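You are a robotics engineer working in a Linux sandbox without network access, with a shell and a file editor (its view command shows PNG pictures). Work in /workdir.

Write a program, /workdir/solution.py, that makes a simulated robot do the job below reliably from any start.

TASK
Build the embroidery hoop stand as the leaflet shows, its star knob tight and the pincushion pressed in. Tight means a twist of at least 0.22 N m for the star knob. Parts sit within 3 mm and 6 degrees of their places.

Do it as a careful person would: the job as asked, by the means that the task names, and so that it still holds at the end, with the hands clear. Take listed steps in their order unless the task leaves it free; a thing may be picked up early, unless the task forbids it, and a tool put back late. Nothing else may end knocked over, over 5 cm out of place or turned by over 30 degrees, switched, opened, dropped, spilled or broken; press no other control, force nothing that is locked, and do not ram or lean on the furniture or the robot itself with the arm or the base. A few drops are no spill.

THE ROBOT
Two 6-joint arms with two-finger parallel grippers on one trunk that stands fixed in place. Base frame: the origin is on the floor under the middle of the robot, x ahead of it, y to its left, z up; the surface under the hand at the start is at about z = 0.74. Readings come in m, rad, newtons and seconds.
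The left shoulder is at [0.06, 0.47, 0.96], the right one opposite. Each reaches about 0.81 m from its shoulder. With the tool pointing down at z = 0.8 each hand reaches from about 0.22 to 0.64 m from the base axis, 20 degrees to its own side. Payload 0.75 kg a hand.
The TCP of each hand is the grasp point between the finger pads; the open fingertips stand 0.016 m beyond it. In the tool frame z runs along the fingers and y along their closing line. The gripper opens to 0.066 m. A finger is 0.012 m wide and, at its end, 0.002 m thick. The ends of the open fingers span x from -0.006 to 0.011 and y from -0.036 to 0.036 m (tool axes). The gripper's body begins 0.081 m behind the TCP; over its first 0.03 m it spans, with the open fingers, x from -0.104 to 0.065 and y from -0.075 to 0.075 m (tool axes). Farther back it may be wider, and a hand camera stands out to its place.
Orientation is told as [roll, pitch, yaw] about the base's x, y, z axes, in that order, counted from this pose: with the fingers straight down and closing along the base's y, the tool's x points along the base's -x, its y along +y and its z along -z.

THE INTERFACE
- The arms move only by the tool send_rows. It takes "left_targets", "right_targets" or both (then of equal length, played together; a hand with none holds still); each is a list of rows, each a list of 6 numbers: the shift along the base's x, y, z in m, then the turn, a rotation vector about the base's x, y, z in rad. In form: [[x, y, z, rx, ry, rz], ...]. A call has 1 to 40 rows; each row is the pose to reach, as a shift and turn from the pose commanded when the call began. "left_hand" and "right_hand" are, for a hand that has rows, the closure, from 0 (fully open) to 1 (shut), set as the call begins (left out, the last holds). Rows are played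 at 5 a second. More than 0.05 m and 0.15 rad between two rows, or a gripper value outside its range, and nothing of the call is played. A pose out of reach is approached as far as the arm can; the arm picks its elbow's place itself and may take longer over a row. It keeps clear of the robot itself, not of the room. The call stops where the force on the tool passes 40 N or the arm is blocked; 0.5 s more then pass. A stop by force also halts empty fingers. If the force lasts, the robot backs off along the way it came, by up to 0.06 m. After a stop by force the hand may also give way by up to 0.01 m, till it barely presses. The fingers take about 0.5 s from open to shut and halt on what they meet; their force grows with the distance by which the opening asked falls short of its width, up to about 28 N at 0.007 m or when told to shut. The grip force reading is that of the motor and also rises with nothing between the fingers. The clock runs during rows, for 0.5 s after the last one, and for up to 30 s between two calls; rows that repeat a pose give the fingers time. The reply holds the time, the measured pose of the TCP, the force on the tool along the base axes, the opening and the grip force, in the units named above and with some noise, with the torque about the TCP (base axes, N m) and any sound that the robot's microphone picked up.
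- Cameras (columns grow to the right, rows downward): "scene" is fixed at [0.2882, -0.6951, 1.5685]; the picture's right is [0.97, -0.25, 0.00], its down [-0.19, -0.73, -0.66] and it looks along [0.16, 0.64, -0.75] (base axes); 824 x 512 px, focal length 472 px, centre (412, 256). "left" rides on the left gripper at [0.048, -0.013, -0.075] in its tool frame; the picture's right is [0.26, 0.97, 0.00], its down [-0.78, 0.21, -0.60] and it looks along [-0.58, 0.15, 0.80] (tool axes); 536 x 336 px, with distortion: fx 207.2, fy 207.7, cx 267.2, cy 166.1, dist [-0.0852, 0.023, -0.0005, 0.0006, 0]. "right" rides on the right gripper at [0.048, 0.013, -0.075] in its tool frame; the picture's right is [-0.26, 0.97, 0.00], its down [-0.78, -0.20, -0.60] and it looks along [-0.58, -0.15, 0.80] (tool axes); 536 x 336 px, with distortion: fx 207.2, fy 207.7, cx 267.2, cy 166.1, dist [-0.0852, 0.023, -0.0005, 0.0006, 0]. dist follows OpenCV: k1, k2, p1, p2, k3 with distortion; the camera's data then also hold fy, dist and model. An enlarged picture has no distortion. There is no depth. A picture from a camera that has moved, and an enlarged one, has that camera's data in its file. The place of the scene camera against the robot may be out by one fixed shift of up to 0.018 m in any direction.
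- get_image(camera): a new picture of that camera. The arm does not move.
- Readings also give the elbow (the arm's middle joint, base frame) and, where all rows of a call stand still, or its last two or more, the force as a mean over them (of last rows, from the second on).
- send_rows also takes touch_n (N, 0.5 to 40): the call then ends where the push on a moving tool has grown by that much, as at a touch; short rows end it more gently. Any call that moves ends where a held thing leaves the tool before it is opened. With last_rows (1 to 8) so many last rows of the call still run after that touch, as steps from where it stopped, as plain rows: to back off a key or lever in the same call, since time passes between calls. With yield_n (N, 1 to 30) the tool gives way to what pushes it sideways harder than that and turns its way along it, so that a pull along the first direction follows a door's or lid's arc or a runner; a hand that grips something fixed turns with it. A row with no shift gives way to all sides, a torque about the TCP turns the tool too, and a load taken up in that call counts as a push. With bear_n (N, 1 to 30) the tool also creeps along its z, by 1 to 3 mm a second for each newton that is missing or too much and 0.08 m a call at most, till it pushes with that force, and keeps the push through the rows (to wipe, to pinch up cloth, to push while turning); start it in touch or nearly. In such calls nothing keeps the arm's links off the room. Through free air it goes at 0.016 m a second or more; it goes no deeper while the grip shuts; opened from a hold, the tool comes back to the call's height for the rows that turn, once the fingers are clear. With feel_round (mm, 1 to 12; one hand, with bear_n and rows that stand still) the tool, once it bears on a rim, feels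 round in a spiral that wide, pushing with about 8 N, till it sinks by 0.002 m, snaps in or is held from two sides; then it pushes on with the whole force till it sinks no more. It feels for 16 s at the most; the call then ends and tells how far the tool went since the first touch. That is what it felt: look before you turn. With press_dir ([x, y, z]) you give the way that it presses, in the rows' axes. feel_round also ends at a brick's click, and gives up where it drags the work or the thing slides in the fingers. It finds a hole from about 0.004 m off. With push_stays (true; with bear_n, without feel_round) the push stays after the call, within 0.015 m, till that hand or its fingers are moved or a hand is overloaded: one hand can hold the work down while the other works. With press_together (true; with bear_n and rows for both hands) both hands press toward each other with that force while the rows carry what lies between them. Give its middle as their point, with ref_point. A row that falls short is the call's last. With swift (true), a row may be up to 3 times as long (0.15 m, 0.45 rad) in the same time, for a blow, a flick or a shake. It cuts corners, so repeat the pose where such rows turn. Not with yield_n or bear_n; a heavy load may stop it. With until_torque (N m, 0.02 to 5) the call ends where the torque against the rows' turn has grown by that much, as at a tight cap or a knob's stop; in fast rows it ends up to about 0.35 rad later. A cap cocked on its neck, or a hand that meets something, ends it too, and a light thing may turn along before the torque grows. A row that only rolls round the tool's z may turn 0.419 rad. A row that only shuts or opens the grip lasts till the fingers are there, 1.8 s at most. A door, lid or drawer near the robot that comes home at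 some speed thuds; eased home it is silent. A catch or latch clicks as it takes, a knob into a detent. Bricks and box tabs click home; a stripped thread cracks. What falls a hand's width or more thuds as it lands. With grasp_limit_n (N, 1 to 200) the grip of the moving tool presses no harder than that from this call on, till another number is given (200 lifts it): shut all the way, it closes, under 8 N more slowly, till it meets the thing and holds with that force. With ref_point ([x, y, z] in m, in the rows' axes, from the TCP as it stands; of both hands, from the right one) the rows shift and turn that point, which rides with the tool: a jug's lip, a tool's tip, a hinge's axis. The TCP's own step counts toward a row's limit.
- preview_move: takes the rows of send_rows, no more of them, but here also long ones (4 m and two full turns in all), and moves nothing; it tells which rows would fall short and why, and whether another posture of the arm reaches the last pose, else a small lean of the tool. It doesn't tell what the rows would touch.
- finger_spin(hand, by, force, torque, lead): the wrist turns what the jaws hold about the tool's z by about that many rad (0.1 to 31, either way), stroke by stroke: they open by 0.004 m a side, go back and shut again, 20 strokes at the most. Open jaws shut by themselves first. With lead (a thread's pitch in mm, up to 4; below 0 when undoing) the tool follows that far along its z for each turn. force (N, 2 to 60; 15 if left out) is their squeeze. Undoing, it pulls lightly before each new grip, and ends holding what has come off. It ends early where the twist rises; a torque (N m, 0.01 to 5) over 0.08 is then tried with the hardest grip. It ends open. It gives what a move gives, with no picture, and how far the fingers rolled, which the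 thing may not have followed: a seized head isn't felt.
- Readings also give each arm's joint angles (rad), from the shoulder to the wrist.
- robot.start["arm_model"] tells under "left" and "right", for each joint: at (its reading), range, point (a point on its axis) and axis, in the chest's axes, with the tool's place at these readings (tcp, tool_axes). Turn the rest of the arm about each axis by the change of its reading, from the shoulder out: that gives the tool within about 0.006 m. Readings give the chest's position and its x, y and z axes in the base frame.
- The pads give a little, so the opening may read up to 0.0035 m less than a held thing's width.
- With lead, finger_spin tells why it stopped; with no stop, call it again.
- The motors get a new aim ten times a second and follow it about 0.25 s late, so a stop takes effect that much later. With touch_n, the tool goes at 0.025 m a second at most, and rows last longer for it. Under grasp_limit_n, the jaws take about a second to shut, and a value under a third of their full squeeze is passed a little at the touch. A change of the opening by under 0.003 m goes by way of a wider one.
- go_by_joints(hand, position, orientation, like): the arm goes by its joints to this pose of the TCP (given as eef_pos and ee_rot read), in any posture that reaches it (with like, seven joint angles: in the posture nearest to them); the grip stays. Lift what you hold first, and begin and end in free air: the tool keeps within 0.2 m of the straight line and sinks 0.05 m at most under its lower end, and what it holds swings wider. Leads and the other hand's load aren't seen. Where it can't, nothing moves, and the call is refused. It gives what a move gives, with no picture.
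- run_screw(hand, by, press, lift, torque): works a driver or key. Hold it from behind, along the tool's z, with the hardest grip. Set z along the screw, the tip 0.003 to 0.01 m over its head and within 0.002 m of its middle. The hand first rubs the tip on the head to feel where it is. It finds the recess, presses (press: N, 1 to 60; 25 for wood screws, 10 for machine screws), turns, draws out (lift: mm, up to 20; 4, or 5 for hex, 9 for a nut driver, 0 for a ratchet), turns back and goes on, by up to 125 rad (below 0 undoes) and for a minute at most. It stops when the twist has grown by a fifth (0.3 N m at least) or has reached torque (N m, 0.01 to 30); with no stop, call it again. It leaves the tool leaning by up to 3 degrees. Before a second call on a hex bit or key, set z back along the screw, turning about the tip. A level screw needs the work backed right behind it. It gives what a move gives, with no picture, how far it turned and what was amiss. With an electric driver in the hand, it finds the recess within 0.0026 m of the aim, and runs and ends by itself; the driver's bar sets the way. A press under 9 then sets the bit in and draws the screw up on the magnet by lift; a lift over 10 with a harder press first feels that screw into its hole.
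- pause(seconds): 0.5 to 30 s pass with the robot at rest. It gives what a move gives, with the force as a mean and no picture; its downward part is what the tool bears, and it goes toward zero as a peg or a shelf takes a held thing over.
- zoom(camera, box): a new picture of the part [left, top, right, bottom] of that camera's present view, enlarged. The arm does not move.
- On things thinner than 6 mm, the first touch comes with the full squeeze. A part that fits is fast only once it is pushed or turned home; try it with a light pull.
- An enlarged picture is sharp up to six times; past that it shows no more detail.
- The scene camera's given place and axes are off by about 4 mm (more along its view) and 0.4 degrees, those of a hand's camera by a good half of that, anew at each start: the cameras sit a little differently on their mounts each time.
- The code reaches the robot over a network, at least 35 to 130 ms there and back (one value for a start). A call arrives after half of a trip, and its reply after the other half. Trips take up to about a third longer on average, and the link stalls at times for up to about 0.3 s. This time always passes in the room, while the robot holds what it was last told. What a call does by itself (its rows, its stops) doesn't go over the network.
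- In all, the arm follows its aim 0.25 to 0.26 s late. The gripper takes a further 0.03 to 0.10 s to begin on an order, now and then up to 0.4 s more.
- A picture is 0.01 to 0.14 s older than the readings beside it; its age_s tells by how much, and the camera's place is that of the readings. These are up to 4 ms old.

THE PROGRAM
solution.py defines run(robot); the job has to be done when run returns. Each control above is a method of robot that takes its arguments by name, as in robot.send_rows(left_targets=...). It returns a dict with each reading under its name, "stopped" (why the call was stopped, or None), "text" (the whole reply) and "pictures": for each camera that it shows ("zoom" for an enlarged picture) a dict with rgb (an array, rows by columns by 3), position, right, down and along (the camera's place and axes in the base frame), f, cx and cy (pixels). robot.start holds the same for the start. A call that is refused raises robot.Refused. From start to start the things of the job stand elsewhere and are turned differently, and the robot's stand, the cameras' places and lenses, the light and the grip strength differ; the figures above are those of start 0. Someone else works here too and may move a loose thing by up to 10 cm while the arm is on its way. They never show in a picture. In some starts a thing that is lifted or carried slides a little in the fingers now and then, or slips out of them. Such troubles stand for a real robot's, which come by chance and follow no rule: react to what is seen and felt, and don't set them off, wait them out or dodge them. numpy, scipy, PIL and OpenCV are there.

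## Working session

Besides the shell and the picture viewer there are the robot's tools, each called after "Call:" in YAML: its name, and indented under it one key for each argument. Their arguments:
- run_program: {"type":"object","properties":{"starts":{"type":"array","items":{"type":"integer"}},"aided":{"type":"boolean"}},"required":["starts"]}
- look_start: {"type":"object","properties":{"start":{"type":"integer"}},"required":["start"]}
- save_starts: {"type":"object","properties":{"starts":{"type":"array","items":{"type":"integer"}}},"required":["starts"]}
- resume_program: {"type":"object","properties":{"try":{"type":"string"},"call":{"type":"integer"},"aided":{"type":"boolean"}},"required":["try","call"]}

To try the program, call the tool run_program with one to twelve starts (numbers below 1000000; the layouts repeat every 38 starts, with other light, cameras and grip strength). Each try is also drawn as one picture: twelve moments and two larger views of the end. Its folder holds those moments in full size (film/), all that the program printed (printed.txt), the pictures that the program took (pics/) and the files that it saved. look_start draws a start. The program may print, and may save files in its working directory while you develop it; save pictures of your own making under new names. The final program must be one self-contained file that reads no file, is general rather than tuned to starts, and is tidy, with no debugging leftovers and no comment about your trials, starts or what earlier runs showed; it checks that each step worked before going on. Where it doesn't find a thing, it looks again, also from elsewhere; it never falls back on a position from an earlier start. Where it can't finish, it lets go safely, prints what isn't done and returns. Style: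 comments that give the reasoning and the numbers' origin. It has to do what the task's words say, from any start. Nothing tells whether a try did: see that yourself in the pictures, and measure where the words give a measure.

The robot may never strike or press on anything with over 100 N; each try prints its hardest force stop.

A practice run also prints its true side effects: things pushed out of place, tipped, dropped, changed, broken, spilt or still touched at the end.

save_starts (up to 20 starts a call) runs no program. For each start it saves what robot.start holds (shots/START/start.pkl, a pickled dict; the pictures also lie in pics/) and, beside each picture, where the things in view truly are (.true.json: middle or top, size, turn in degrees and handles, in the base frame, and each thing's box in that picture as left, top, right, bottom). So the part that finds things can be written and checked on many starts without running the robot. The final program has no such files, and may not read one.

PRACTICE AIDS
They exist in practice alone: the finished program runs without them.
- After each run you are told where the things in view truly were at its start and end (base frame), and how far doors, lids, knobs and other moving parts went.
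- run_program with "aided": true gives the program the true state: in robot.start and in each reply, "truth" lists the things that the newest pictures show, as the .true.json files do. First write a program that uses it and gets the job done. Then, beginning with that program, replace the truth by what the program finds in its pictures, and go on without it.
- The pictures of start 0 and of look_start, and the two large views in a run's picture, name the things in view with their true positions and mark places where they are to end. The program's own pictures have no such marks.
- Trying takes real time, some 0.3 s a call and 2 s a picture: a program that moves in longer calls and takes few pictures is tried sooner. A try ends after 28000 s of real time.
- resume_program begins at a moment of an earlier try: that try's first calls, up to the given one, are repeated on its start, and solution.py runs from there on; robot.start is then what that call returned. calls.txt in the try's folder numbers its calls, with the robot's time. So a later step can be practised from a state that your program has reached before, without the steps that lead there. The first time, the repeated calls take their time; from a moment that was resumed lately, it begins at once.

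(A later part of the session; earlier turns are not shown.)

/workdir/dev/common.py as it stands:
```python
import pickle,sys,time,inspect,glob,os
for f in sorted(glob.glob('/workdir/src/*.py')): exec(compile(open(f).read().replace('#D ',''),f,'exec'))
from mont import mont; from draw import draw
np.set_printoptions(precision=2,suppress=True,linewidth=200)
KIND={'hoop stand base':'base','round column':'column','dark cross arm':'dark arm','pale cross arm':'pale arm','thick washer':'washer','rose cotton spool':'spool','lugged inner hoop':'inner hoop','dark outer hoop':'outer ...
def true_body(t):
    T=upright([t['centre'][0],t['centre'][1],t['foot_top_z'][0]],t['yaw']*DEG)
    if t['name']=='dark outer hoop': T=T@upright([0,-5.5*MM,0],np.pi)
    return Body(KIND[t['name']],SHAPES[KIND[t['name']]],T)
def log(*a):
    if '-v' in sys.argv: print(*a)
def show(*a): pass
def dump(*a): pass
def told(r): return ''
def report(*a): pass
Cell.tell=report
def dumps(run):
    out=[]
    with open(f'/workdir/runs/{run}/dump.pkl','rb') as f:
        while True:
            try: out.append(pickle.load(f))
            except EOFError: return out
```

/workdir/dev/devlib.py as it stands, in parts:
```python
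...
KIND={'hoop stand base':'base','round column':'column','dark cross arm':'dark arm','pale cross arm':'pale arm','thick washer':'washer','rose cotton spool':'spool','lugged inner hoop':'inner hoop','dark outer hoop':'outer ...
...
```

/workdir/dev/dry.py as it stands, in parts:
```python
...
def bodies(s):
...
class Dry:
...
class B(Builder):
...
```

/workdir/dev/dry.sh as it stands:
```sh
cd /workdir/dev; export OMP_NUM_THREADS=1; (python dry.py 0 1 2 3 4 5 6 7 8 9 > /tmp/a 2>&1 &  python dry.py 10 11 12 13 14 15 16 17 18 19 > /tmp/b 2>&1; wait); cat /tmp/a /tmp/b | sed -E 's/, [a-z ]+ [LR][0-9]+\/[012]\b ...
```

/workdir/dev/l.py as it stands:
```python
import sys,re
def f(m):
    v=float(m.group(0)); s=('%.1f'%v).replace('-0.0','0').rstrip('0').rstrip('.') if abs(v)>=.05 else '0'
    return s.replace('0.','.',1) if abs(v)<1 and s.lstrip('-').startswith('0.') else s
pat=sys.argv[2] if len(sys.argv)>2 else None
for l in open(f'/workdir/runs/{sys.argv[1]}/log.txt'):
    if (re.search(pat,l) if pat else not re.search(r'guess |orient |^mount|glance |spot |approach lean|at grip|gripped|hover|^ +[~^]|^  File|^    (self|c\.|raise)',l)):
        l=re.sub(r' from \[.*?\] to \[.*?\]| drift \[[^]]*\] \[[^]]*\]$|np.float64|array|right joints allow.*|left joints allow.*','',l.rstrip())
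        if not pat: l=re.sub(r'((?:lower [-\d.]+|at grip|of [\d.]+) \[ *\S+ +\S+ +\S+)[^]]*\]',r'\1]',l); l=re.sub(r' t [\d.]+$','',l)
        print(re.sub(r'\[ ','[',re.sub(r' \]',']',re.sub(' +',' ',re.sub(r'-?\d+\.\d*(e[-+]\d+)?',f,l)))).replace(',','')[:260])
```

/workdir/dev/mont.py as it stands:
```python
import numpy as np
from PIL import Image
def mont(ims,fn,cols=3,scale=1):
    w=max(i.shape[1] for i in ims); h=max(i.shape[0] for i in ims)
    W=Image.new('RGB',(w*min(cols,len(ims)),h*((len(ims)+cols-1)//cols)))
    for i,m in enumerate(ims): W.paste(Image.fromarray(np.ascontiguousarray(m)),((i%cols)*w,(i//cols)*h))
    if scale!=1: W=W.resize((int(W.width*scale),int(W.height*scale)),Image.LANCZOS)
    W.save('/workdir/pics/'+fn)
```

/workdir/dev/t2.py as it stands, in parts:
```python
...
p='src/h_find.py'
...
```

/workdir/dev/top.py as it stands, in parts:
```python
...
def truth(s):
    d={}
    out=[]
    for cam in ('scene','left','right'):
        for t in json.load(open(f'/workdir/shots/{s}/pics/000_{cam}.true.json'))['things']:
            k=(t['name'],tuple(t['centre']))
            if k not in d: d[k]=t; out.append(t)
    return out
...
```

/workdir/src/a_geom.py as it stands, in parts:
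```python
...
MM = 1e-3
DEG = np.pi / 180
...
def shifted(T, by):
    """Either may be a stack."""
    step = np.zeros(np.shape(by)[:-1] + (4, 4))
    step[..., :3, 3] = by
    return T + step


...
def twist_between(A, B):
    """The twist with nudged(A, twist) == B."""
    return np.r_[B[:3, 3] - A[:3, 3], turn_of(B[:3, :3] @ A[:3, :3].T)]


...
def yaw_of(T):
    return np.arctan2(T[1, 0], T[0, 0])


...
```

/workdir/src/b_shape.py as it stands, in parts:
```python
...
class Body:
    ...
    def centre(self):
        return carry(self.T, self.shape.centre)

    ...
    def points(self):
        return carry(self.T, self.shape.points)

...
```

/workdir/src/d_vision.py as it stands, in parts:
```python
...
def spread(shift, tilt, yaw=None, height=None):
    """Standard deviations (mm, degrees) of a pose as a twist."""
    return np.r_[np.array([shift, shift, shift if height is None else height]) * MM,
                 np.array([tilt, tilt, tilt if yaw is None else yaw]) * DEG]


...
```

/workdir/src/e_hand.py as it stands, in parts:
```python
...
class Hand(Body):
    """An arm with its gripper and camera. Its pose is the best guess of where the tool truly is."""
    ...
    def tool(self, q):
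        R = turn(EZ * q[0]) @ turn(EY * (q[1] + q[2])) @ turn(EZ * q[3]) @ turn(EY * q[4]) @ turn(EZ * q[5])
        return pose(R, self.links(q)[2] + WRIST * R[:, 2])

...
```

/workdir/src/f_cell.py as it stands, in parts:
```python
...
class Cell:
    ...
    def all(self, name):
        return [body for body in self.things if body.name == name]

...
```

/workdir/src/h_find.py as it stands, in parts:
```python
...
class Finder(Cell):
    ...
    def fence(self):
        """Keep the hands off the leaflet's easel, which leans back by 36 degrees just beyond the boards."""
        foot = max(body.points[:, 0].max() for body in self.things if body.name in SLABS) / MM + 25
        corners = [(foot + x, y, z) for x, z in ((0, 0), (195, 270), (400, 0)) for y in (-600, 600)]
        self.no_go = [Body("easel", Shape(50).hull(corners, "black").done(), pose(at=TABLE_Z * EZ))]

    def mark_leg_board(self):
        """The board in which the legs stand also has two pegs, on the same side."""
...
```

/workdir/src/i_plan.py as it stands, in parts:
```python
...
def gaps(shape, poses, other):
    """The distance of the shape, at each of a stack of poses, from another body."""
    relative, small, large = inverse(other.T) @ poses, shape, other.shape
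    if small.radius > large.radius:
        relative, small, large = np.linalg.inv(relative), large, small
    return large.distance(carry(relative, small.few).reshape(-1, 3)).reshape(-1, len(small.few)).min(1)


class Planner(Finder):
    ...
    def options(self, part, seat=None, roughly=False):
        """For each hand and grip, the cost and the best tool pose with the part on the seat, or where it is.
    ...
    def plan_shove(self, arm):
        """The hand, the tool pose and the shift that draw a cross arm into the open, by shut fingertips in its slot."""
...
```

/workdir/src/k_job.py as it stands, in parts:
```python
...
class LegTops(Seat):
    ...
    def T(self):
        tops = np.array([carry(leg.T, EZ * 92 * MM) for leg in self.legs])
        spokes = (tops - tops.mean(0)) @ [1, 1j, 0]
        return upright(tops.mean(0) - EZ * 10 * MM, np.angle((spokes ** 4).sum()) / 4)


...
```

```bash
cd /workdir; for s in 0 6; do echo == $s; python dev/l.py 020_start$s 'twist|== tighten' | cut -c1-130 | awk 'NR<=60' | grep -v 'True q6.*tq \(-\?[0-9]\|1[0-9]\) ' ; done; python - <<'E'
import pickle,json,glob
t=json.load(open(sorted(glob.glob('/workdir/shots/4/pics/*.true.json'))[0]))
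for x in (t if isinstance(t,list) else t.get('things',t)):
    if 'knob' in str(x) or 'pincushion' in str(x): print(x)
E
ls runs/020_start0; cat runs/020_start0/*.txt | grep -v '^ ' | grep -iv 'send_rows\|zoom\|^v[0-9]\|go_by' | cut -c1-300 | tail -30
```

```text
== 0
== tighten .9 0 left call 316 t 672.4
 twist False q6 -2853 -> 2742 lead 0 tq 11 F [-2.1 2.2 6.6] [.4 .2 -1] w 35.5 None t 703.7
 twist False q6 -2750 -> 2743 lead 0 tq 13 F [1.5 -3 10.1] [-.6 .7 -3] w 36.9 None t 729
 twist True q6 -2749 -> -2018 lead 0 tq -10 F [4.4 -5.1 2.4] [-.5 -1.1 -1.5] w 35.8 stopped in row 8 (left hand): the torque grew 
== tighten .4 0 left call 383 t 805.2
 twist False q6 -2855 -> 2742 lead 0 tq 17 F [-1 .7 7.9] [-.9 .7 1.9] w 36.2 None t 840
 twist False q6 -2751 -> 2737 lead 0 tq 12 F [1.9 -2.1 8.5] [-2 1.2 .3] w 36.9 None t 866.6
 twist False q6 -2751 -> 2742 lead 0 tq 14 F [.4 -2.1 7.8] [-2.3 1.2 -.6] w 35.7 None t 892.8
 twist False q6 -2753 -> 2745 lead 0 tq 14 F [-.5 -1.2 10.5] [-4.3 2.6 -3.8] w 37 None t 918.6
 twist True q6 -2751 -> 2159 lead 0 tq -44 F [5.7 -5.8 2.3] [-9.3 3.4 -6] w 35.9 stopped in row 16 (left hand): the torque grew by
== 6
== tighten .4 .2 left call 369 t 711.6
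 twist False q6 -2660 -> 2740 lead 0 tq 13 F [-1.3 -.4 8.9] [.5 1.5 -.7] w 35.8 None t 744.6
 twist False q6 -2746 -> 2739 lead 0 tq 15 F [8.8 -8.8 10.6] [.8 1 -1] w 36.5 None t 771.2
 twist True q6 -2746 -> -2294 lead 0 tq -14 F [-6.6 6.7 -.3] [.1 -1.4 -1.2] w 36.2 stopped in row 5 (left hand): the torque grew b
 twist True q6 -1960 -> -1940 lead 6 tq 20 F [1.1 -1.6 10.5] [-.8 -1.4 -1.6] w 35.8 None t 806.1
== tighten .4 .2 left call 436 t 833.5
 twist True q6 -2656 -> -1866 lead 0 tq -11 F [-6.2 6.2 .1] [.7 1.3 -.2] w 35.6 stopped in row 9 (left hand): the torque grew by t
{'name': 'star knob', 'centre': [0.378, -0.275, 0.767], 'size': [0.038, 0.038, 0.022], 'yaw': -130.0, 'tilt': 0, 'foot_top_z': [0.756, 0.778]}
{'name': 'pincushion', 'centre': [0.55, -0.345, 0.768], 'size': [0.041, 0.041, 0.043], 'yaw': -90.0, 'tilt': 0, 'foot_top_z': [0.746, 0.789]}
calls.txt
dump.pkl
film
film.png
log.txt
pics
printed.txt
solution.py
v001.jpg
v002.jpg
v003.jpg
v004.jpg
v005.jpg
v006.jpg
v007.jpg
v008.jpg
v009.jpg
v010.jpg
v011.jpg
v012.jpg
v013.jpg
v014.jpg
v015.jpg
v016.jpg
v017.jpg
v018.jpg
v019.jpg
v020.jpg
v021.jpg
v022.jpg
v023.jpg
v024.jpg
v025.jpg
v026.jpg
v027.jpg
v028.jpg
v029.jpg
v030.jpg
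v031.jpg
v032.jpg
v033.jpg
v034.jpg
v035.jpg
v036.jpg
v037.jpg
v038.jpg
v039.jpg
v040.jpg
v041.jpg
v042.jpg
v043.jpg
v044.jpg
v045.jpg
v046.jpg
v047.jpg
v048.jpg
v049.jpg
v050.jpg
v051.jpg
v052.jpg
v053.jpg
v054.jpg
v055.jpg
v056.jpg
v057.jpg
v058.jpg
v059.jpg
v060.jpg
v061.jpg
v062.jpg
v063.jpg
v064.jpg
v065.jpg
v066.jpg
v067.jpg
v068.jpg
v069.jpg
v070.jpg
v071.jpg
v072.jpg
21:08:09
mount [-0.67  1.    1.35  0.05 -0.   -0.08] [  0.82 280.91]
calibrated left {0: 8}
mount [ 1.78  0.18 -3.97 -0.05 -0.02  0.08] [  0.82 254.71]
calibrated right {0: 8}
brink [302.  10.] views 24 missing [] t 72.6 21:14:02
STOCK pincushion 0.80 [ 0. -0.  1.] tilt 18/0
== carry dark arm cost 2.9 left tilt 0 from [0.41 0.09 0.74] to [0.59 0.22 0.76]  call 78 t 159.9
slide [-0.09  0.01  0.    0.    0.    0.49] cost 5.6 reach [0.55 0.66] []
== drag 0.6233647820445355 left tilt 20
== carry spool cost 1.1 right tilt 30 from [ 0.38 -0.29  0.76] to [ 0.54 -0.02  0.76] gates call 102 t 230.9
== carry pincushion cost 0.2 right tilt 10 from [ 0.4  -0.47  0.74] to [ 0.47 -0.06  0.75] gates call 127 t 284.3
== press 12 0.20628594950897683 right tilt 10 call 153 t 349.5
== carry column cost 1.3 right tilt 30 from [ 0.31 -0.35  0.74] to [0.44 0.06 0.76] gates call 167 t 377.1
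== carry dark arm cost 0.4 left tilt 0 from [0.59 0.22 0.76] to [0.44 0.06 0.8 ] gates call 199 t 439.0
== carry pale arm cost 1.9 left tilt 20 from [0.38 0.39 0.75] to [0.44 0.06 0.8 ] gates call 228 t 496.6
== carry washer cost 1.5 left tilt 20 from [ 0.4  -0.08  0.74] to [0.44 0.06 0.81] gates call 257 t 552.9
== carry knob cost 0.4 left tilt 10 from [ 0.32 -0.08  0.74] to [0.44 0.06 0.83] gates call 292 t 627.4
== tighten 0.9 0.0 left call 316 t 672.4
== tighten 0.42 0.0 left call 383 t 805.2
== carry leg cost 3.0 right tilt 50 from [ 0.42 -0.27  0.74] to [0.49 0.09 0.8 ] gates call 429 t 956.5
== carry leg cost 1.8 right tilt 40 from [ 0.42 -0.15  0.74] to [0.4  0.12 0.8 ] gates call 463 t 1032.9
== carry leg cost 1.0 right tilt 30 from [ 0.42 -0.21  0.74] to [0.47 0.01 0.8 ] gates call 495 t 1105.5
== carry leg cost 0.5 right tilt 20 from [ 0.42 -0.33  0.74] to [0.38 0.04 0.8 ] gates call 519 t 1154.6
FAILED legs Lost('out of dev time')
GAVE UP Lost('skip')
END 1214.0 calls 545 pics 165 cpu 92 21:52:01
```

```bash
cd /workdir/dev; cat sag.py; cat > res.py <<'E'
from common import *
run,side=sys.argv[1:3]; a,b=int(sys.argv[3]),int(sys.argv[4]); every=int(sys.argv[5])
class R: start=pickle.load(open(f'/workdir/shots/{run.split("start")[1]}/start.pkl','rb'))
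h=Hand(R,side)
D=[d for d in dumps(run) if d[0]=='sent' and d[1]==side]
print(len(D))
np.set_printoptions(precision=1)
for i,d in list(enumerate(D))[a:b:every]:
    c=d[2].copy(); c[2]+=.01; c[1]+=.0065+.02*np.sin(c[1]+.02)
    print(i,(d[3]*100).round().astype(int),((d[3]-c)/MM).round().astype(int),twist_between(h.tool(c),h.tool(d[3]))/spread(1,1),np.round(d[5]).astype(int),'S' if d[7] else '')
E
python res.py 020_start6 right 0 400 4
```

```text
from top import *
import common
def feats(q):
    _,lean,bend,roll,pitch,spin=q.T; out,up=np.sin(lean+bend),np.cos(lean+bend)
    tool_out=out*np.cos(pitch)+up*np.sin(pitch)*np.cos(roll)
    one=1+0*out
    return [np.c_[one],np.c_[one,np.sin(lean),out,tool_out],np.c_[one,out,tool_out],np.c_[one,out*np.sin(roll)*np.sin(pitch)],np.c_[one,up*np.sin(pitch)+out*np.cos(roll)*np.cos(pitch)],np.c_[one]]
allq=[];allr=[]
for run in ['020_start%d'%s for s in (0,1,2,4,6,18,19)]:
    D=[d for d in common.dumps(run) if d[0]=='sent' and not d[7] and 'until_torque' not in d[8] and abs(d[5][2])<5]
    for h in('left','right'):
        q=np.array([d[3] for d in D if d[1]==h]); c=np.array([d[2] for d in D if d[1]==h]); r=(q-c)*1e3
        ok=(np.abs(r).max(1)<80); q,r=q[ok],r[ok]; allq.append(q); allr.append(r)
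Q,R=np.vstack(allq),np.vstack(allr); F=feats(Q); W=[np.linalg.lstsq(F[j],R[:,j],rcond=None)[0] for j in range(6)]
old=R-np.c_[0*Q[:,0],6.5+20*np.sin(Q[:,1]),10+0*Q[:,0],0*Q[:,:3]]
for j in range(6): print(j+1,W[j],'sd %.1f old mean %.1f sd %.1f'%((R[:,j]-F[j]@W[j]).std(),old[:,j].mean(),old[:,j].std()))
for q,r in zip(allq,allr):
    f=feats(q); print(len(q),np.array([np.mean(r[:,j]-f[j]@W[j]) for j in range(6)]),np.array([np.std(r[:,j]-f[j]@W[j]) for j in range(6)]),np.linalg.lstsq(f[4],r[:,4],rcond=None)[0])
D=[d for d in common.dumps('020_start6') if d[0]=='sent']
for d in D[-44:-12]:
    if d[1]=='right': print(d[3],((d[3]-d[2])*1e3-[0,6.5+20*np.sin(d[3][1]),10,0,0,0]).round())
170
0 [-180    5  149    0  141    0] [ 3  3 -8 -2  6  3] [ 0.5 -0.7  1.2  0.1  0.1  0. ] [0 1 0] 
4 [106  10 187 -16 107  96] [ 3 -2 -1 -5 -1  7] [ 0.2  0.7  1.2  0.2 -0.4 -0.1] [ 0 -1 -2] 
8 [ -18   56  125    8  136 -194] [-2  3 -2 -1  3  1] [-0.4 -0.8 -1.   0.   0.3 -0.1] [3 0 0] 
12 [  24   55  158   24  147 -265] [ 1  3 -3 -2 -6  4] [ 1.7  0.4 -1.1 -0.2 -0.3 -0.2] [ 4  2 -3] 
16 [  0 -17 173  -4 139  -1] [-3  2  0 -3  1 -3] [-0.  -1.5 -0.5 -0.2  0.2 -0.1] [-3 -2 -2] 
20 [175 -13 219 -48 136 225] [-2  0 -2  2 -3  1] [-0.1  1.   0.2  0.3  0.2 -0.1] [ 1 -1  1] 
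24 [ 59  78  97 -26 184 266] [ 2  0 -8  4 -2 -3] [ 1.1  2.3  1.4  0.5 -0.3  0.2] [8 5 2] 
28 [112 -13 219 -56 124 202] [-1 -6 -1  0 -4 -1] [ 0.4  1.   1.3  0.6 -0.2  0.1] [ 1 -1  2] 
32 [  34   94   70   42  176 -207] [-3 -1  1 -4 -5  0] [ 1.8 -1.7 -0.5 -0.1 -0.3 -0.3] [11  5  2] 
36 [144  84 105 -58 121 161] [ 4 -3  3  2 -3  1] [-2.5  0.8  0.6  0.2  0.1  0.2] [ 0  0 -1] 
40 [134  45 171 -61 110 198] [-4 -1 -3  4 -5 -4] [0.8 1.3 0.5 0.4 0.2 0. ] [1 2 0] 
44 [ 52  48 210 -88  72 219] [-1  1 -4  9 -3 -3] [ 0.6  1.1 -0.3  0.4  0.  -0.3] [-2 -1 -2] 
48 [ 52  58 209 -96  66 229] [ 0  0 -1  9 -2 -6] [-0.5  0.8 -0.3  0.2  0.2 -0.1] [-2 -1  0] 
52 [ 81 103  92 -23  68  40] [ 1  4 -1  3  1  0] [-0.8  0.3 -2.4 -0.1  0.3 -0. ] [ 5  7 -2] 
56 [ 81 108  93 -23  63  41] [ 0 -2  0  5  2 -7] [-0.2  0.2  1.1  0.   0.   0.2] [-1  0  0] 
60 [ 101   86  118  -13   94 -256] [-2 -2  6 -4 -3  2] [ 0.9 -2.1 -0.5 -0.1 -0.1 -0.1] [-1 -5 -1] 
64 [ 101   96  119  -13   83 -256] [ 0  0  0  3 -3 -1] [-0.   0.8  0.2  0.2  0.  -0.1] [1 2 0] 
68 [  88  104   93  -18  102 -247] [ 0 -8 10 -3 -3  3] [-0.4 -1.3  1.5 -0.  -0.1 -0.1] [-8 -8 -1] 
72 [  88  100   91  -16  109 -248] [-1  2 -1  1  1 -3] [ 0.  -0.2 -0.8 -0.1  0.1  0.1] [-1 -1 -2] 
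76 [  88  110   83  -15  113 -209] [ 0 -8  1 -3  5  1] [ 0.4 -0.4  4.2 -0.  -0.2 -0. ] [ -8 -11   0] 
80 [  88  111   84  -15  112 -209] [0 0 0 0 0 0] [ 0.1 -0.  -0.   0.  -0.  -0. ] [4 4 0] 
84 [  88  105   81  -15  122 -210] [-1  1  5  2 -1 -2] [-1.  -1.1 -2.1 -0.2  0.3  0. ] [-6 -8 -2] 
88 [  51   81  120   98   98 -168] [ -3  -1   2 -10  -4   0] [ 1.4 -2.3 -1.  -0.5 -0.4 -0.1] [0 1 0] 
92 [ 100   70  181  -64   50 -165] [ 0  3 -2 -2  4 -3] [ 0.3 -0.7 -0.8 -0.4 -0.   0.1] [-1 -3 -1] 
96 [ 93 112  66   6  86 -17] [ 1 -9 12 -2  0 -2] [-1.6 -1.2  1.1 -0.3 -0.   0.2] [ -9 -13  -2] 
100 [ 93 116  64   6  86 -17] [ 0  3 -1 -1  6 -1] [-0.7 -1.1 -2.6 -0.4  0.2  0.1] [ 3  4 -1] 
104 [ 85  56 187 -80  77 199] [-4 -3  0  3 -3 -4] [ 1.  -0.3  0.9  0.2 -0.  -0.1] [ 0 -1  0] 
108 [ 86  66 188 -87  70 210] [ 0  0 -1  7 -1 -7] [-0.5  0.2 -0.3  0.1  0.2  0. ] [-1 -1  0] 
112 [ 93 108  75   9  77 -19] [-1  8 -3  2  1 -3] [-0.1 -0.3 -4.  -0.3  0.2  0.1] [10 13 -2] 
116 [ 63 -29 209   2 114 -27] [ 0  4 -4 -3 -1  0] [ 1.4  0.3  0.3 -0.1 -0.1  0. ] [ 0 -1  0] 
120 [  33  -21  203   16  126 -124] [-7 -2 -4  3 14 -3] [-1.1 -1.5  1.6  0.1  0.4 -0.2] [-4  0 -1] 
124 [  85   68  196 -162   72  -66] [  1  -7  -7  21  -3 -13] [ 0.7  1.4  2.9  0.5  0.1 -0.5] [ 3  4 -4] 
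128 [  85   69  196 -160   73  -68] [-1 -4  1 14 -2 -8] [-0.8 -1.1  0.2  0.1  0.3 -0.4] [1 0 0] 
132 [ 79 112  74  66  57 223] [  0 -11  12 -20  -7  20] [ 0.8 -2.4  1.9 -0.4 -0.2 -0.6] [ 3  3 -1] 
136 [ 79 113  76  67  54 223] [  2 -13  13 -22  -7  23] [-0.3 -1.6  3.  -0.3 -0.2 -0.6] [ 6  5 -1] 
140 [ 80 113  74  62  55 229] [  2 -12   7 -26  -3  28] [ 0.6 -1.3  4.4 -0.3 -0.2 -0.6] [ 0 -2  0] 
144 [ 80 112  73  56  56 235] [  1 -13  12 -25  -6  25] [ 0.5 -2.1  3.2 -0.3 -0.2 -0.7] [1 1 0] 
148 [ 81 112  78  58  50 232] [  3  -8  12 -12  -9  19] [-1.1 -0.4  1.2 -0.   0.1 -0.6] [ 7  7 -1] 
152 [  69   44  212 -168   63  236] [ -2  -9  10 -17 -11  20] [-1.3  0.4  1.   0.8 -0.1  0.3] [-2  0 -4] 
156 [  69   61  212 -193   66  267] [ -2 -11   2 -17  -8  20] [ 1.1  2.5  3.7  1.1 -0.4  0.2] [-1  1 -3] 
160 [  69   61  211 -191   67  264] [ -4  -3   4 -17  -4  15] [ 0.3 -0.3  0.4  0.4 -0.1  0.2] [ 0  1 -3] 
164 [ 72  94  88 -36 173 248] [  1 -16  19  -4  -6  10] [-1.6 -1.8  3.1 -0.  -0.5 -0.3] [-8 -8 -1] 
168 [ 83  17 210 -74  76 167] [-1  0 -1 -4 -4  5] [ 1.1  0.6  0.6  0.3 -0.2 -0.1] [ 5  6 -2] 
```

```bash
cd /workdir/dev; python res.py 020_start6 right 121 170 1 | cut -c1-110; grep -n 'go_by' ../runs/020_start6/calls.txt | tail -5 | cut -c1-150; tail -3 ../runs/020_start6/calls.txt | cut -c1-200
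```

```text
170
121 [  50   80  121   98  100 -168] [-4 -6  3 -6 13  6] [-1.7 -2.5  1.9 -0.2  0.4  0.3] [1 1 0] 
122 [  85   48  196 -138   74  -99] [ -1  -4  -1  31   2 -21] [-2.  -1.9 -0.5  0.   0.8 -0.7] [-2 -3 -3] 
123 [  85   52  196 -144   74  -90] [  0  -6  -3  31   3 -21] [-1.3 -1.4  1.   0.1  0.6 -0.8] [-3 -4 -2] 
124 [  85   68  196 -162   72  -66] [  1  -7  -7  21  -3 -13] [ 0.7  1.4  2.9  0.5  0.1 -0.5] [ 3  4 -4] 
125 [  85   69  196 -162   73  -67] [  0 -12   0  28   2 -22] [-0.6 -1.4  3.4  0.   0.2 -0.7] [-1 -1 -1] 
126 [  85   69  196 -160   73  -68] [  0  -8  -2  40  -1 -28] [-1.6 -2.   1.2 -0.   0.7 -1. ] [-2 -3 -2] 
127 [  85   69  196 -161   73  -67] [  0 -11  -1  23  -1 -16] [-0.5 -0.5  2.9  0.2  0.2 -0.6] [ 0  0 -1] 
128 [  85   69  196 -160   73  -68] [-1 -4  1 14 -2 -8] [-0.8 -1.1  0.2  0.1  0.3 -0.4] [1 0 0] 
129 [  85   60  196 -151   73  -80] [ -1 -12   2  14   1  -9] [-0.4 -0.8  3.4  0.3  0.  -0.4] [-1 -2  0] 
130 [ 81  74 121 -18  75  75] [  4 -21  23   6 -11 -13] [-4.5 -0.   4.7  0.3 -0.3  0.9] [-9 -9  0] 
131 [ 79 110  69  61  63 228] [  1  -7   6 -18  -3  16] [ 0.1 -1.2  1.  -0.4 -0.1 -0.4] [3 2 0] 
132 [ 79 112  74  66  57 223] [  0 -11  12 -20  -7  20] [ 0.8 -2.4  1.9 -0.4 -0.2 -0.6] [ 3  3 -1] 
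133 [ 79 113  75  69  55 220] [  0 -15  16 -16  -7  12] [ 0.4 -2.4  3.7 -0.3 -0.3 -0.4] [-2 -2 -1] 
134 [ 79 113  75  68  55 221] [  1 -14  10 -21  -3  22] [-0.  -1.5  4.1 -0.3 -0.1 -0.5] [2 2 0] 
135 [ 79 112  76  68  54 222] [  1 -15  14 -16  -3  18] [-0.2 -2.   4.  -0.2 -0.1 -0.4] [-2  0  0] 
136 [ 79 113  76  67  54 223] [  2 -13  13 -22  -7  23] [-0.3 -1.6  3.  -0.3 -0.2 -0.6] [ 6  5 -1] 
137 [ 80 111  77  66  53 224] [  2  -7  12 -14  -9  14] [-0.5 -1.2 -0.  -0.3 -0.1 -0.5] [ 3  3 -1] 
138 [ 80 112  74  61  56 229] [ -1 -10   9 -20  -2  22] [ 0.9 -2.4  2.1 -0.3  0.  -0.6] [-4 -4 -1] 
139 [ 80 113  75  64  55 227] [  1 -14  15  -8 -11   9] [ 0.4 -1.4  3.9  0.1 -0.3 -0.5] [5 5 0] 
140 [ 80 113  74  62  55 229] [  2 -12   7 -26  -3  28] [ 0.6 -1.3  4.4 -0.3 -0.2 -0.6] [ 0 -2  0] 
141 [ 80 112  75  62  54 229] [  1 -16  12 -18  -4  18] [ 0.3 -1.7  5.4 -0.1 -0.3 -0.5] [-3 -2  1] 
142 [ 80 113  76  62  54 228] [  2 -12  13 -16  -9  12] [-0.2 -1.   3.2 -0.2 -0.5 -0.3] [10  9 -1] 
143 [ 80 111  77  61  53 230] [  2  -7  10 -13  -6  13] [-0.6 -1.   0.7 -0.2 -0.1 -0.3] [ 8  8 -1] 
144 [ 80 112  73  56  56 235] [  1 -13  12 -25  -6  25] [ 0.5 -2.1  3.2 -0.3 -0.2 -0.7] [1 1 0] 
145 [ 80 112  75  58  55 233] [  1 -17  16 -11  -8  13] [ 0.1 -1.6  5.3  0.1 -0.2 -0.5] [-6 -4 -1] 
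146 [ 80 113  75  58  54 233] [  3 -12  15 -14 -12  15] [-0.5 -0.6  2.9 -0.1 -0.4 -0.5] [10 10 -2] 
147 [ 81 113  77  58  51 233] [  4 -13  15 -14 -14  17] [-0.6 -0.4  3.5  0.  -0.3 -0.6] [ 3  4 -2] 
148 [ 81 112  78  58  50 232] [  3  -8  12 -12  -9  19] [-1.1 -0.4  1.2 -0.   0.1 -0.6] [ 7  7 -1] 
149 [ 81 112  79  57  49 233] [  0   1  11 -14 -10  14] [ 0.5 -2.3 -4.4 -0.5  0.  -0.5] [12 10 -4] 
150 [ 81 104  74  43  61 249] [  0  -7  12 -18  -2  21] [ 0.2 -2.9 -1.1 -0.5  0.2 -0.7] [ 3  2 -1] 
151 [  69   39  210 -160   63  226] [ -5  -8   3 -12  -7  19] [ 1.1 -0.3  2.6  0.9 -0.4 -0.2] [2 1 0] 
152 [  69   44  212 -168   63  236] [ -2  -9  10 -17 -11  20] [-1.3  0.4  1.   0.8 -0.1  0.3] [-2  0 -4] 
153 [  69   59  212 -190   66  262] [ -2 -12   9 -27  -7  22] [-0.1  1.5  3.   0.8 -0.4  0.6] [ 2  3 -2] 
154 [  69   60  212 -191   66  265] [ -3 -11  10 -24  -9  27] [-0.6  0.8  2.2  1.  -0.2  0.3] [-1  0 -1] 
155 [  69   60  211 -191   66  264] [ -2  -8   5 -17  -8  17] [-0.1  1.1  1.7  0.8 -0.1  0.3] [ 0  1 -5] 
156 [  69   61  212 -193   66  267] [ -2 -11   2 -17  -8  20] [ 1.1  2.5  3.7  1.1 -0.4  0.2] [-1  1 -3] 
157 [  69   60  211 -191   66  265] [ -4  -9   3 -25  -7  24] [ 1.7  1.8  3.3  1.  -0.5  0.3] [ 2  2 -4] 
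158 [  69   61  212 -191   66  265] [  0 -12   5 -14  -7  20] [-0.1  2.2  3.5  1.  -0.3  0.2] [ 1  2 -2] 
159 [  69   61  212 -191   66  265] [ -4  -4   8 -26 -10  24] [-0.7  0.7 -0.2  0.7  0.   0.5] [ 2  1 -7] 
160 [  69   61  211 -191   67  264] [ -4  -3   4 -17  -4  15] [ 0.3 -0.3  0.4  0.4 -0.1  0.2] [ 0  1 -3] 
161 [  69   61  211 -193   66  267] [ -1 -12   2 -21  -8  26] [ 1.4  3.5  4.4  1.3 -0.6  0.3] [ 3  4 -3] 
162 [  69   60  212 -194   65  268] [  0  -3   1 -10  -6   8] [ 0.1  1.6  0.7  0.4 -0.   0.4] [ 3  4 -6] 
163 [  69   42  212 -172   61  241] [ -1 -14   6 -11  -7  17] [-0.3  0.9  3.9  1.  -0.4  0.1] [-1 -1  1] 
164 [ 72  94  88 -36 173 248] [  1 -16  19  -4  -6  10] [-1.6 -1.8  3.1 -0.  -0.5 -0.3] [-8 -8 -1] 
165 [ 29  94  67  10 191 -68] [  0 -17   8   2   0  12] [-1.2 -0.2  6.3 -0.  -0.5 -0.7] [-18  -4  -3] 
166 [   7  101   75   31  177 -237] [ -1   7 -21  -8  21   7] [ 0.7 -2.3  2.5 -0.5  0.4 -0. ] [-9 -1 -2] 
167 [ 83  17 210 -74  77 167] [ -2 -11   8   5  -5  -2] [-1.4 -1.1  1.   0.5  0.  -0.1] [-1 -1 -2] 
168 [ 83  17 210 -74  76 167] [-1  0 -1 -4 -4  5] [ 1.1  0.6  0.6  0.3 -0.2 -0.1] [ 5  6 -2] 
169 [ 81 -23 205 -22 123 116] [ -5 -12  10   2  -3   4] [-1.4 -2.7 -0.5  0.3 -0.1 -0.5] [-2 -1 -2] 
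1:1 0.8 s go_by_joints
3:3 5.2 s go_by_joints
393:393 788.0 s go_by_joints
446:446 854.6 s go_by_joints
531:531 1034.6 s go_by_joints
615 1208.0 s send_rows
616 1209.0 s send_rows
617 1211.4 s send_rows
```

```bash
cd /workdir/dev; cat > res2.py <<'E'
from common import *
np.set_printoptions(precision=1)
for run in sys.argv[1:]:
  class R: start=pickle.load(open(f'/workdir/shots/{run.split("start")[1]}/start.pkl','rb'))
  A=[d for d in dumps(run) if d[0]=='sent']
  calls=[l.split() for l in open(f'/workdir/runs/{run}/calls.txt')]
  print(run,'anchors',[c[1] for c in calls if c[3]=='go_by_joints'])
  ts=[float(c[1]) for c in calls if c[3]=='send_rows']
  print('stops',[(t,d[1]) for t,d in zip(ts,A) if d[7] or 'bear_n' in d[8]])
  for side in ('left','right'):
    h=Hand(R,side); rows=[]
    for t,d in zip(ts,A):
        if d[1]!=side or d[7] or 'until_torque' in d[8] or abs(d[5][2])>5: continue
        c=d[2].copy(); c[2]+=.01; c[1]+=.0065+.02*np.sin(c[1]+.02)
        tw=twist_between(h.tool(c),h.tool(d[3]))/spread(1,1); tw[3:]=h.tool(c)[:3,:3].T@tw[3:]
        rows.append(np.r_[t,tw])
    rows=np.array(rows)
    for k in range(0,len(rows)-8,22): print(' ',side,int(rows[k,0]),np.median(rows[k:k+22,1:],0))
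E
python res2.py 020_start6 020_start0
```

```text
020_start6 anchors ['0.8', '5.2', '788.0', '854.6', '1034.6']
stops [(787.2, 'left'), (853.7, 'left'), (1033.7, 'left')]
  left 4 [-0.3 -0.3  0.4 -0.   0.2  0.1]
  left 339 [ 0.2 -0.3  0.6 -0.  -0.   0. ]
  left 500 [ 0.2 -0.   0.7  0.1  0.   0. ]
  left 559 [ 0.2 -0.3  0.6 -0.   0.   0. ]
  left 629 [ 0.3 -0.3  0.  -0.   0.1  0.1]
  left 827 [ 0.2 -0.   0.2  0.   0.   0.1]
  left 947 [ 0.  -0.1  0.  -0.   0.   0.1]
  right 12 [0.2 0.4 0.  0.  0.1 0.1]
  right 190 [ 0.9  0.8  0.2 -0.   0.2  0. ]
  right 369 [ 0.3  0.2  0.2 -0.1  0.1  0.1]
  right 434 [ 0.  -0.2  0.  -0.   0.1 -0. ]
  right 639 [-0.3 -0.3  0.5 -0.   0.2  0.1]
  right 705 [-0.6 -1.   1.1 -0.3 -0.1  0.2]
  right 1095 [-0.1 -1.3  2.9 -0.6 -0.2  0.2]
  right 1160 [ 0.1  0.2  3.2 -0.5 -0.1  0.6]
020_start0 anchors ['0.8', '4.9', '749.5', '946.7']
stops [(748.5, 'left'), (945.6, 'left')]
  left 4 [0.4 0.2 0.5 0.  0.1 0.1]
  left 182 [ 0.2  0.3  0.5  0.  -0.1 -0.1]
  left 450 [ 0.2 -0.4 -0.  -0.  -0.1 -0. ]
  left 535 [ 0.1 -0.3  0.5 -0.1 -0.   0. ]
  left 615 [-0.  -0.2  0.2 -0.   0.   0.1]
  left 686 [ 0.1 -0.1  0.3  0.   0.1  0.1]
  left 829 [-0.  0. -0. -0. -0. -0.]
  left 950 [ 0.1  0.7  0.2 -0.   0.2  0.2]
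  right 11 [ 0.1  0.3 -0.4  0.1  0.1  0.2]
  right 251 [0.2 0.2 0.6 0.  0.  0. ]
  right 341 [ 0.6  0.2  0.1  0.   0.1 -0. ]
  right 413 [ 0.1 -0.1 -0.   0.1  0.2  0. ]
  right 956 [ 0.8  0.3  0.4  0.5 -0.3 -0.1]
  right 1040 [ 0.3  0.9  1.9  0.4 -0.3  0.1]
  right 1121 [ 0.4  0.2  1.2  0.3 -0.2 -0. ]
```

```bash
cd /workdir; cd dev; cat top.py | tail -22; python top.py 1 3 7 11; ls -la ../pics/*.png | head -3
```

```text
            if k not in d: d[k]=t; out.append(t)
    return out
if __name__=='__main__':
  ims=[]
  for s in range(20):
    m=np.full((250,400,3),255,'uint8'); k=350
    px=lambda P:np.c_[200-np.array(P)[...,1].ravel()*k, 250-(np.array(P)[...,0].ravel()-.15)*k].astype(np.int32)
    for y in (.47,-.47):
        cv2.circle(m,tuple(int(v) for v in px([.06,y])[0]),int(.59*k),(150,150,255),1,cv2.LINE_AA)
    tr=truth(s)
    for t in sorted(tr,key=lambda t:-t['size'][0]):
        T=upright(t['centre'],t['yaw']*DEG); a,b=np.array(t['size'][:2])/2
        kind=KIND.get(t['name'],'other')
        col={'board':(0,160,0),'base':(200,130,0),'dark arm':(80,40,0),'pale arm':(220,180,90),'column':(90,50,20),'washer':(200,200,0),'spool':(255,100,180),'knob':(0,0,0),'pincushion':(255,0,0),'leg':(200,130,0),'inner hoop':(220,180,90),'outer hoop':(80,40,0)}.get(kind,(120,120,120))
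        if kind in('board','base','dark arm','pale arm','other'): cv2.polylines(m,[px(carry(T,[[a,b,0],[-a,b,0],[-a,-b,0],[a,-b,0]]))],True,col,1,cv2.LINE_AA)
        else: cv2.circle(m,tuple(int(v) for v in px(t['centre'])[0]),int(a*k),col,1 if 'hoop' in kind else -1,cv2.LINE_AA)
        if kind=='base':
            for p,c in ((POST,(0,0,255)),(PIN,(255,100,180)),(SOCKET,(255,0,0))): cv2.drawMarker(m,tuple(int(v) for v in px(carry(T,np.r_[p,0]*MM))[0]),c,0,7)
            P=carry(T,np.r_[POST,0]*MM); print(s,'post',P[:2],'yaw',t['yaw'],'dL %.2f dR %.2f'%(length(P[:2]-[.06,.47]),length(P[:2]-[.06,-.47])),len(tr))
        if t['tilt']>3: cv2.putText(m,str(t['tilt']),tuple(int(v) for v in px(t['centre'])[0]+[6,0]),0,.35,(0,0,255),1,cv2.LINE_AA)
    cv2.putText(m,str(s),(5,18),0,.6,(0,0,0),1,cv2.LINE_AA); m[0]=m[:,0]=0; ims.append(m)
  mont(ims,'a.png',4)
0 post [0.52 0.06] yaw -89.0 dL 0.62 dR 0.71 16
1 post [ 0.49 -0.03] yaw -89.0 dL 0.66 dR 0.62 16
2 post [ 0.59 -0.04] yaw -123.0 dL 0.74 dR 0.68 16
3 post [0.52 0.04] yaw -90.0 dL 0.63 dR 0.69 16
4 post [ 0.55 -0.07] yaw 174.0 dL 0.73 dR 0.64 16
5 post [0.52 0.02] yaw -97.0 dL 0.64 dR 0.67 16
6 post [0.51 0.07] yaw -90.0 dL 0.60 dR 0.70 16
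7 post [0.51 0.07] yaw -90.0 dL 0.60 dR 0.70 16
8 post [0.44 0.09] yaw 94.0 dL 0.54 dR 0.68 16
9 post [ 0.56 -0.04] yaw 162.0 dL 0.72 dR 0.66 16
10 post [0.5 0. ] yaw 7.0 dL 0.64 dR 0.65 16
11 post [0.6  0.16] yaw -89.0 dL 0.62 dR 0.83 16
12 post [0.45 0.04] yaw 6.0 dL 0.58 dR 0.64 16
13 post [0.49 0.05] yaw -22.0 dL 0.60 dR 0.67 16
14 post [0.58 0.01] yaw -171.0 dL 0.69 dR 0.71 16
15 post [0.51 0.06] yaw -88.0 dL 0.61 dR 0.70 16
16 post [0.5  0.01] yaw -95.0 dL 0.64 dR 0.66 15
17 post [0.48 0.04] yaw -103.0 dL 0.60 dR 0.66 16
18 post [ 0.45 -0.01] yaw 3.0 dL 0.62 dR 0.60 16
19 post [0.47 0.02] yaw -8.0 dL 0.61 dR 0.64 16
-rw-r--r-- 1 agent agent  265254 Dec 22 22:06 ../pics/a.png
-rw-r--r-- 1 agent agent 2095610 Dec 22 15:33 ../pics/leaf.png
-rw-r--r-- 1 agent agent 2553888 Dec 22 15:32 ../pics/parts.png
```

View /workdir/pics/a.png

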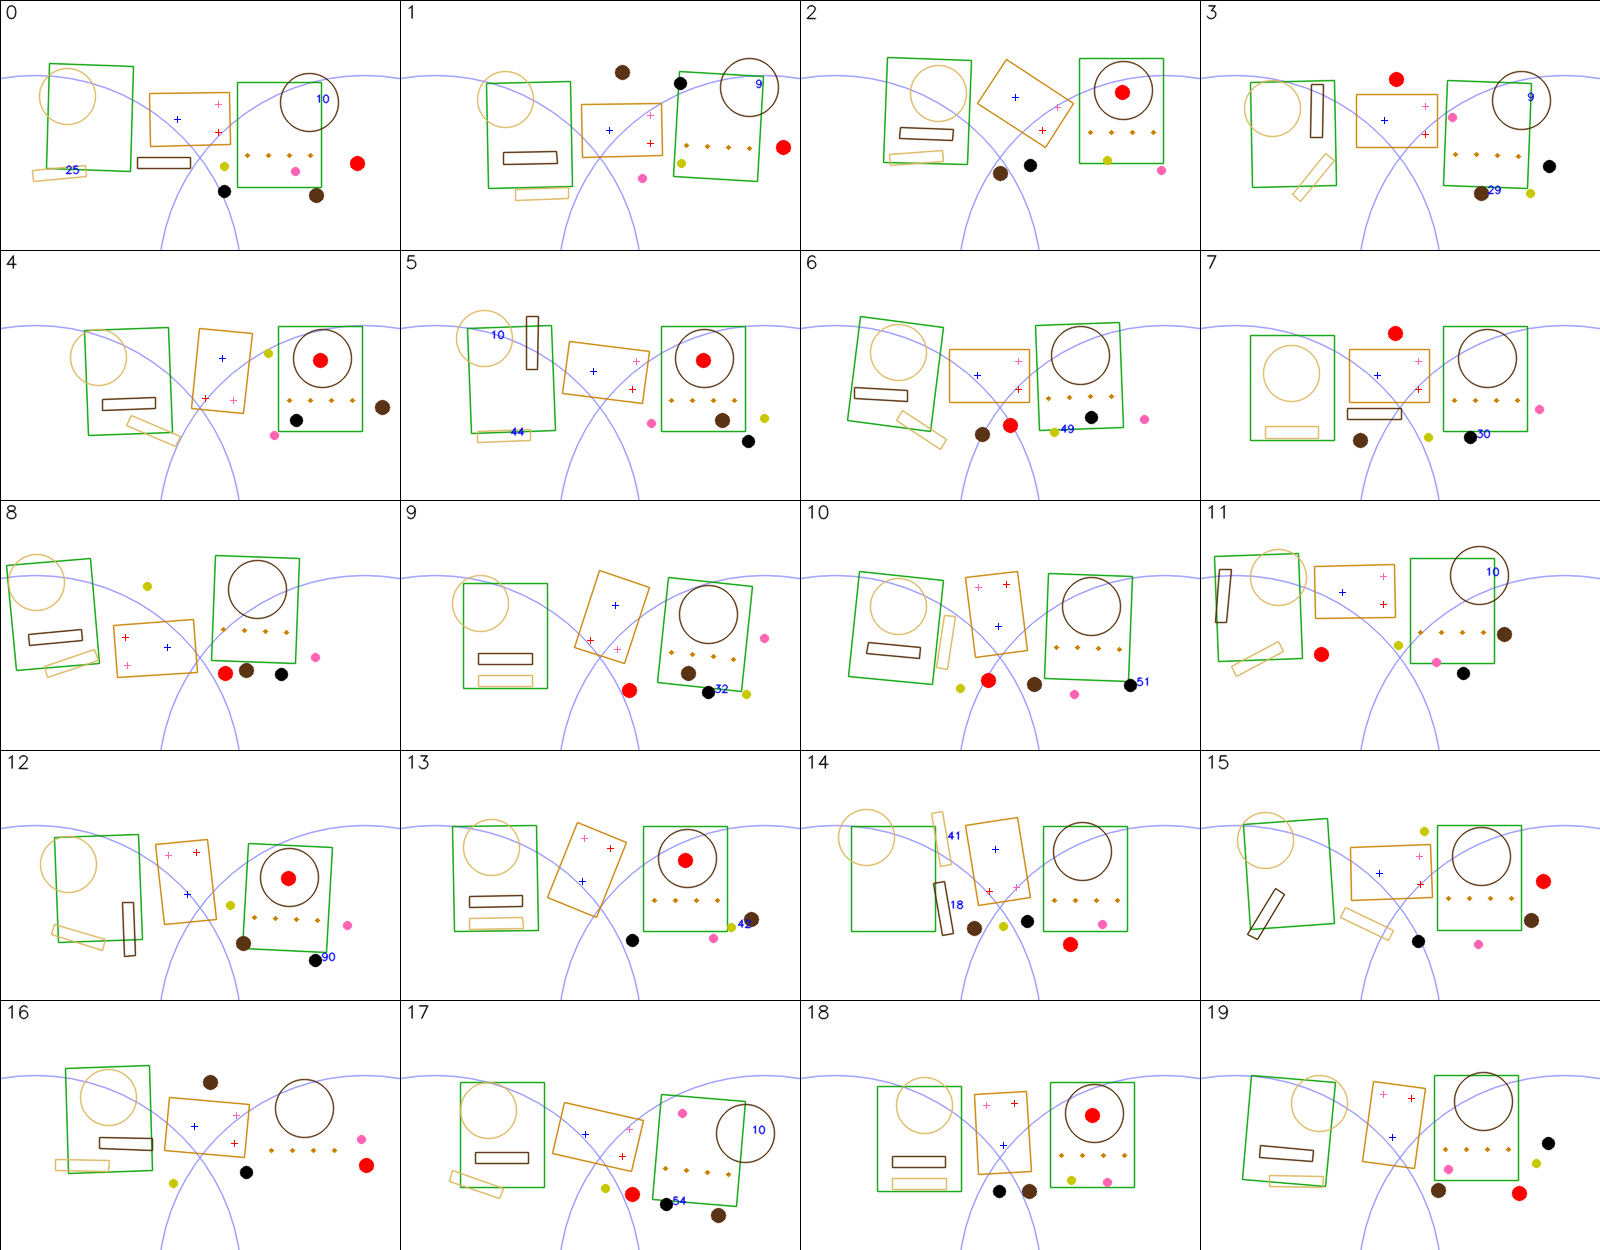

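```bash
cd /workdir; sh dev/dry.sh
```

```text
0 t=853  cpu 9: slide [-0.07  0.01  0.49] [0.54 0.66], dark a* L0/3, slide [-0.07  0.01  0.49] [0.54 0.66], spin 0.0, leg R50/3
1 t=849  cpu 8: slide [-0.12  0.01 -0.  ] [0.58 0.55], slide [-0.12  0.01 -0.  ] [0.58 0.55], column R50/5, SHOVE, spin 0.0
2 t=868  cpu 10: slide [-0.13 -0.02  0.49] [0.65 0.56], column* L0/1, slide [-0.13 -0.02  0.49] [0.65 0.56], knob* R0/3, slide [-0.13 -0.02  0.49] [0.65 0.56], spin 0.2
3 t=72  cpu 2: slide [-0.15 -0.    0.  ] [0.53 0.59], pincus L80/inf, LOST no hand gets the pincushion to its place
4 t=802  cpu 6: slide [-0.09 -0.01  0.  ] [0.68 0.56], dark a L40/3, spin 0.3
5 t=826  cpu 6: slide [-0.12  0.01  0.  ] [0.56 0.6 ], spin 0.1
6 t=885  cpu 7: slide [-0.04  0.01  0.24] [0.56 0.67], spin 0.2, leg R50/3, leg R40/3, outer * R0/6
7 t=239  cpu 29: slide [-0.07 -0.01  0.  ] [0.56 0.64], SHOVE, slide [-0.07 -0.01  0.  ] [0.56 0.64], SHOVE, slide [-0.07 -0.01  0.  ] [0.56 0.64], SHOVE, slide [-0.07 -0.01  0.  ] [0.56 0.64], SHOVE, slide [-0.07 -0.01  0.  ] [0.56 0.64], SHOVE, slide [-0.07 -0.01  0.  ] [0.56 0.64], SHOVE, slide [-0.07 -0.01  0.  ] [0.56 0.64], SHOVE, slide [-0.07 -0.01  0.  ] [0.56 0.64], SHOVE, slide [-0.07 -0.01  0.  ] [0.56 0.64], SHOVE, slide [-0.07 -0.01  0.  ] [0.56 0.64], SHOVE, slide [-0.07 -0.01  0.  ] [0.56 0.64], SHOVE, slide [-0.07 -0.01  0.  ] [0.56 0.64], SHOVE, slide [-0.07 -0.01  0.  ] [0.56 0.64], SHOVE, slide [-0.07 -0.01  0.  ] [0.56 0.64], SHOVE, slide [-0.07 -0.01  0.  ] [0.56 0.64], SHOVE, slide [-0.07 -0.01  0.  ] [0.56 0.64], SHOVE, pincus L80/inf, LOST no hand gets the pincushion to its place
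8 t=835  cpu 7: slide [ 0.  0. -0.] [0.54 0.68], spool* R0/4, spin 0.0, leg R50/3, leg R50/3
9 t=832  cpu 7: slide [-0.14  0.08  0.24] [0.56 0.63], spin 0.2
10 t=816  cpu 9: slide [-0.09  0.01 -0.49] [0.56 0.61], pincus R50/4, slide [-0.09  0.01 -0.49] [0.56 0.61], pale a L0/3, spin 0.3
11 t=626  cpu 7: slide [-0.1   0.01 -0.49] [0.55 0.79], column* R10/4, knob* R10/4, spin 0.0, leg L80/inf, LOST no hand gets the leg to its place
12 t=833  cpu 7: slide [-0.08 -0.02 -0.  ] [0.55 0.57], knob R40/5, spin 0.1
13 t=790  cpu 6: slide [-0.09 -0.03  0.  ] [0.56 0.6 ], spin 0.2
14 t=905  cpu 14: slide [-0.16 -0.04 -0.24] [0.62 0.57], column* L0/1, slide [-0.16 -0.04 -0.24] [0.62 0.57], washer* L10/2, slide [-0.16 -0.04 -0.24] [0.62 0.57], knob* R0/2, slide [-0.16 -0.04 -0.24] [0.62 0.57], spin 0.3
15 t=936  cpu 10: slide [-0.09 -0.    0.  ] [0.55 0.64], pale a* L0/3, slide [-0.09 -0.    0.  ] [0.55 0.64], washer R40/4, spin 0.0, outer * R0/5
16 t=875  cpu 11: slide [-0.09  0.02  0.  ] [0.56 0.61], washer* L0/2, slide [-0.09  0.02  0.  ] [0.56 0.61], knob* R30/2, slide [-0.09  0.02  0.  ] [0.56 0.61], column R50/4, spin 0.3, outer  R10/3
17 t=834  cpu 7: slide [-0.04  0.    0.24] [0.56 0.63], spin 0.3
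18 t=816  cpu 6: slide [-0.01 -0.04 -0.  ] [0.65 0.56], dark a L40/3, spin 0.2
19 t=808  cpu 6: slide [-0.08 -0.    0.  ] [0.56 0.59], spin 0.2
```

```bash
cd /workdir/dev; cat > t.py <<'E'
from dry import *
def mk(st):
    r=Dry(st); r.width=0; c=B(r); r.hands=c.hands; c.story=[]; c.things=bodies(st); c.fence(); c.mark_leg_board()
    c.brink=np.array([min(min(b.points[:,0].min() for b in c.things)-.003,np.mean([b.centre[0] for b in c.all('board')])-.19),0]); return c
if __name__=='__main__':
  for st in (3,7):
    c=mk(st); p=c.all('pincushion')[0]; b=c.all('base')[0]
    print(st,p.T[:3,3]*1000,'easel',c.no_go[0].points[:,0].min(),[ (t['name'],t['centre'],t['size']) for t in truth(st) if t['name'] not in KIND])
    print(c.options(p)[0].min(0)); b.local=shifted(b.T,[-.15,0,0]); print(c.options(p)[0].min(0)); c.no_go=[]; print(c.options(p)[0].min(0)); print(c.options(p,roughly=True)[0].min(0))
  c=mk(7); a=c.all('dark arm')[0]; print(a.T[:3,3]*1000,yaw_of(a.T)/DEG,[(o.name,round(gaps(a.shape,a.T[None],o)[0]/MM)) for o in c.things if gaps(a.shape,a.T[None],o)[0]<.05]); print(c.options(a)[0].min(),c.options(a,roughly=True)[0].min()); print(c.plan_shove(a)[2]*1000)
  c=mk(1); a=c.all('pale arm')[0]; print(a.T[:3,3]*1000,yaw_of(a.T)/DEG,[(o.name,round(gaps(a.shape,a.T[None],o)[0]/MM)) for o in c.things if gaps(a.shape,a.T[None],o)[0]<.05]); print(c.options(a)[0].min(),c.options(a,roughly=True)[0].min()); print(c.plan_shove(a)[2]*1000,c.brink)
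E
python t.py
```

```text
3 [638.   9. 740.] easel 0.6600965636571644 []
[inf inf inf inf inf inf inf inf inf inf inf inf inf inf inf inf inf]
[inf inf inf inf inf inf inf inf inf inf inf inf inf inf inf inf inf]
[inf inf inf inf inf inf inf inf inf inf inf inf inf inf inf inf inf]
[inf inf inf inf inf inf inf inf inf inf inf inf inf inf inf inf inf]
7 [627.  12. 740.] easel 0.67 []
[inf inf inf inf inf inf inf inf inf inf inf inf inf inf inf inf inf]
[ inf  inf  inf 2.53  inf  inf  inf  inf  inf  inf  inf  inf  inf 2.72 2.26  inf  inf]
[ inf  inf  inf 2.53  inf  inf  inf  inf  inf  inf  inf  inf  inf 2.72 2.26  inf  inf]
[ inf 2.91 2.17 2.37  inf  inf  inf  inf  inf  inf  inf  inf  inf 2.7  2.2  2.57  inf]
[395.  73. 740.] -90.0 [('base', 19), ('column', 38), ('dark arm', 0), ('board', 39)]
1.3127810073888826 0.0
[-5.  0.  0.]
[310. 166. 740.] 92.0 [('pale arm', 0), ('board', 1)]
inf 0.0
[-10.   -2.5   0. ] [0.29 0.  ]
```

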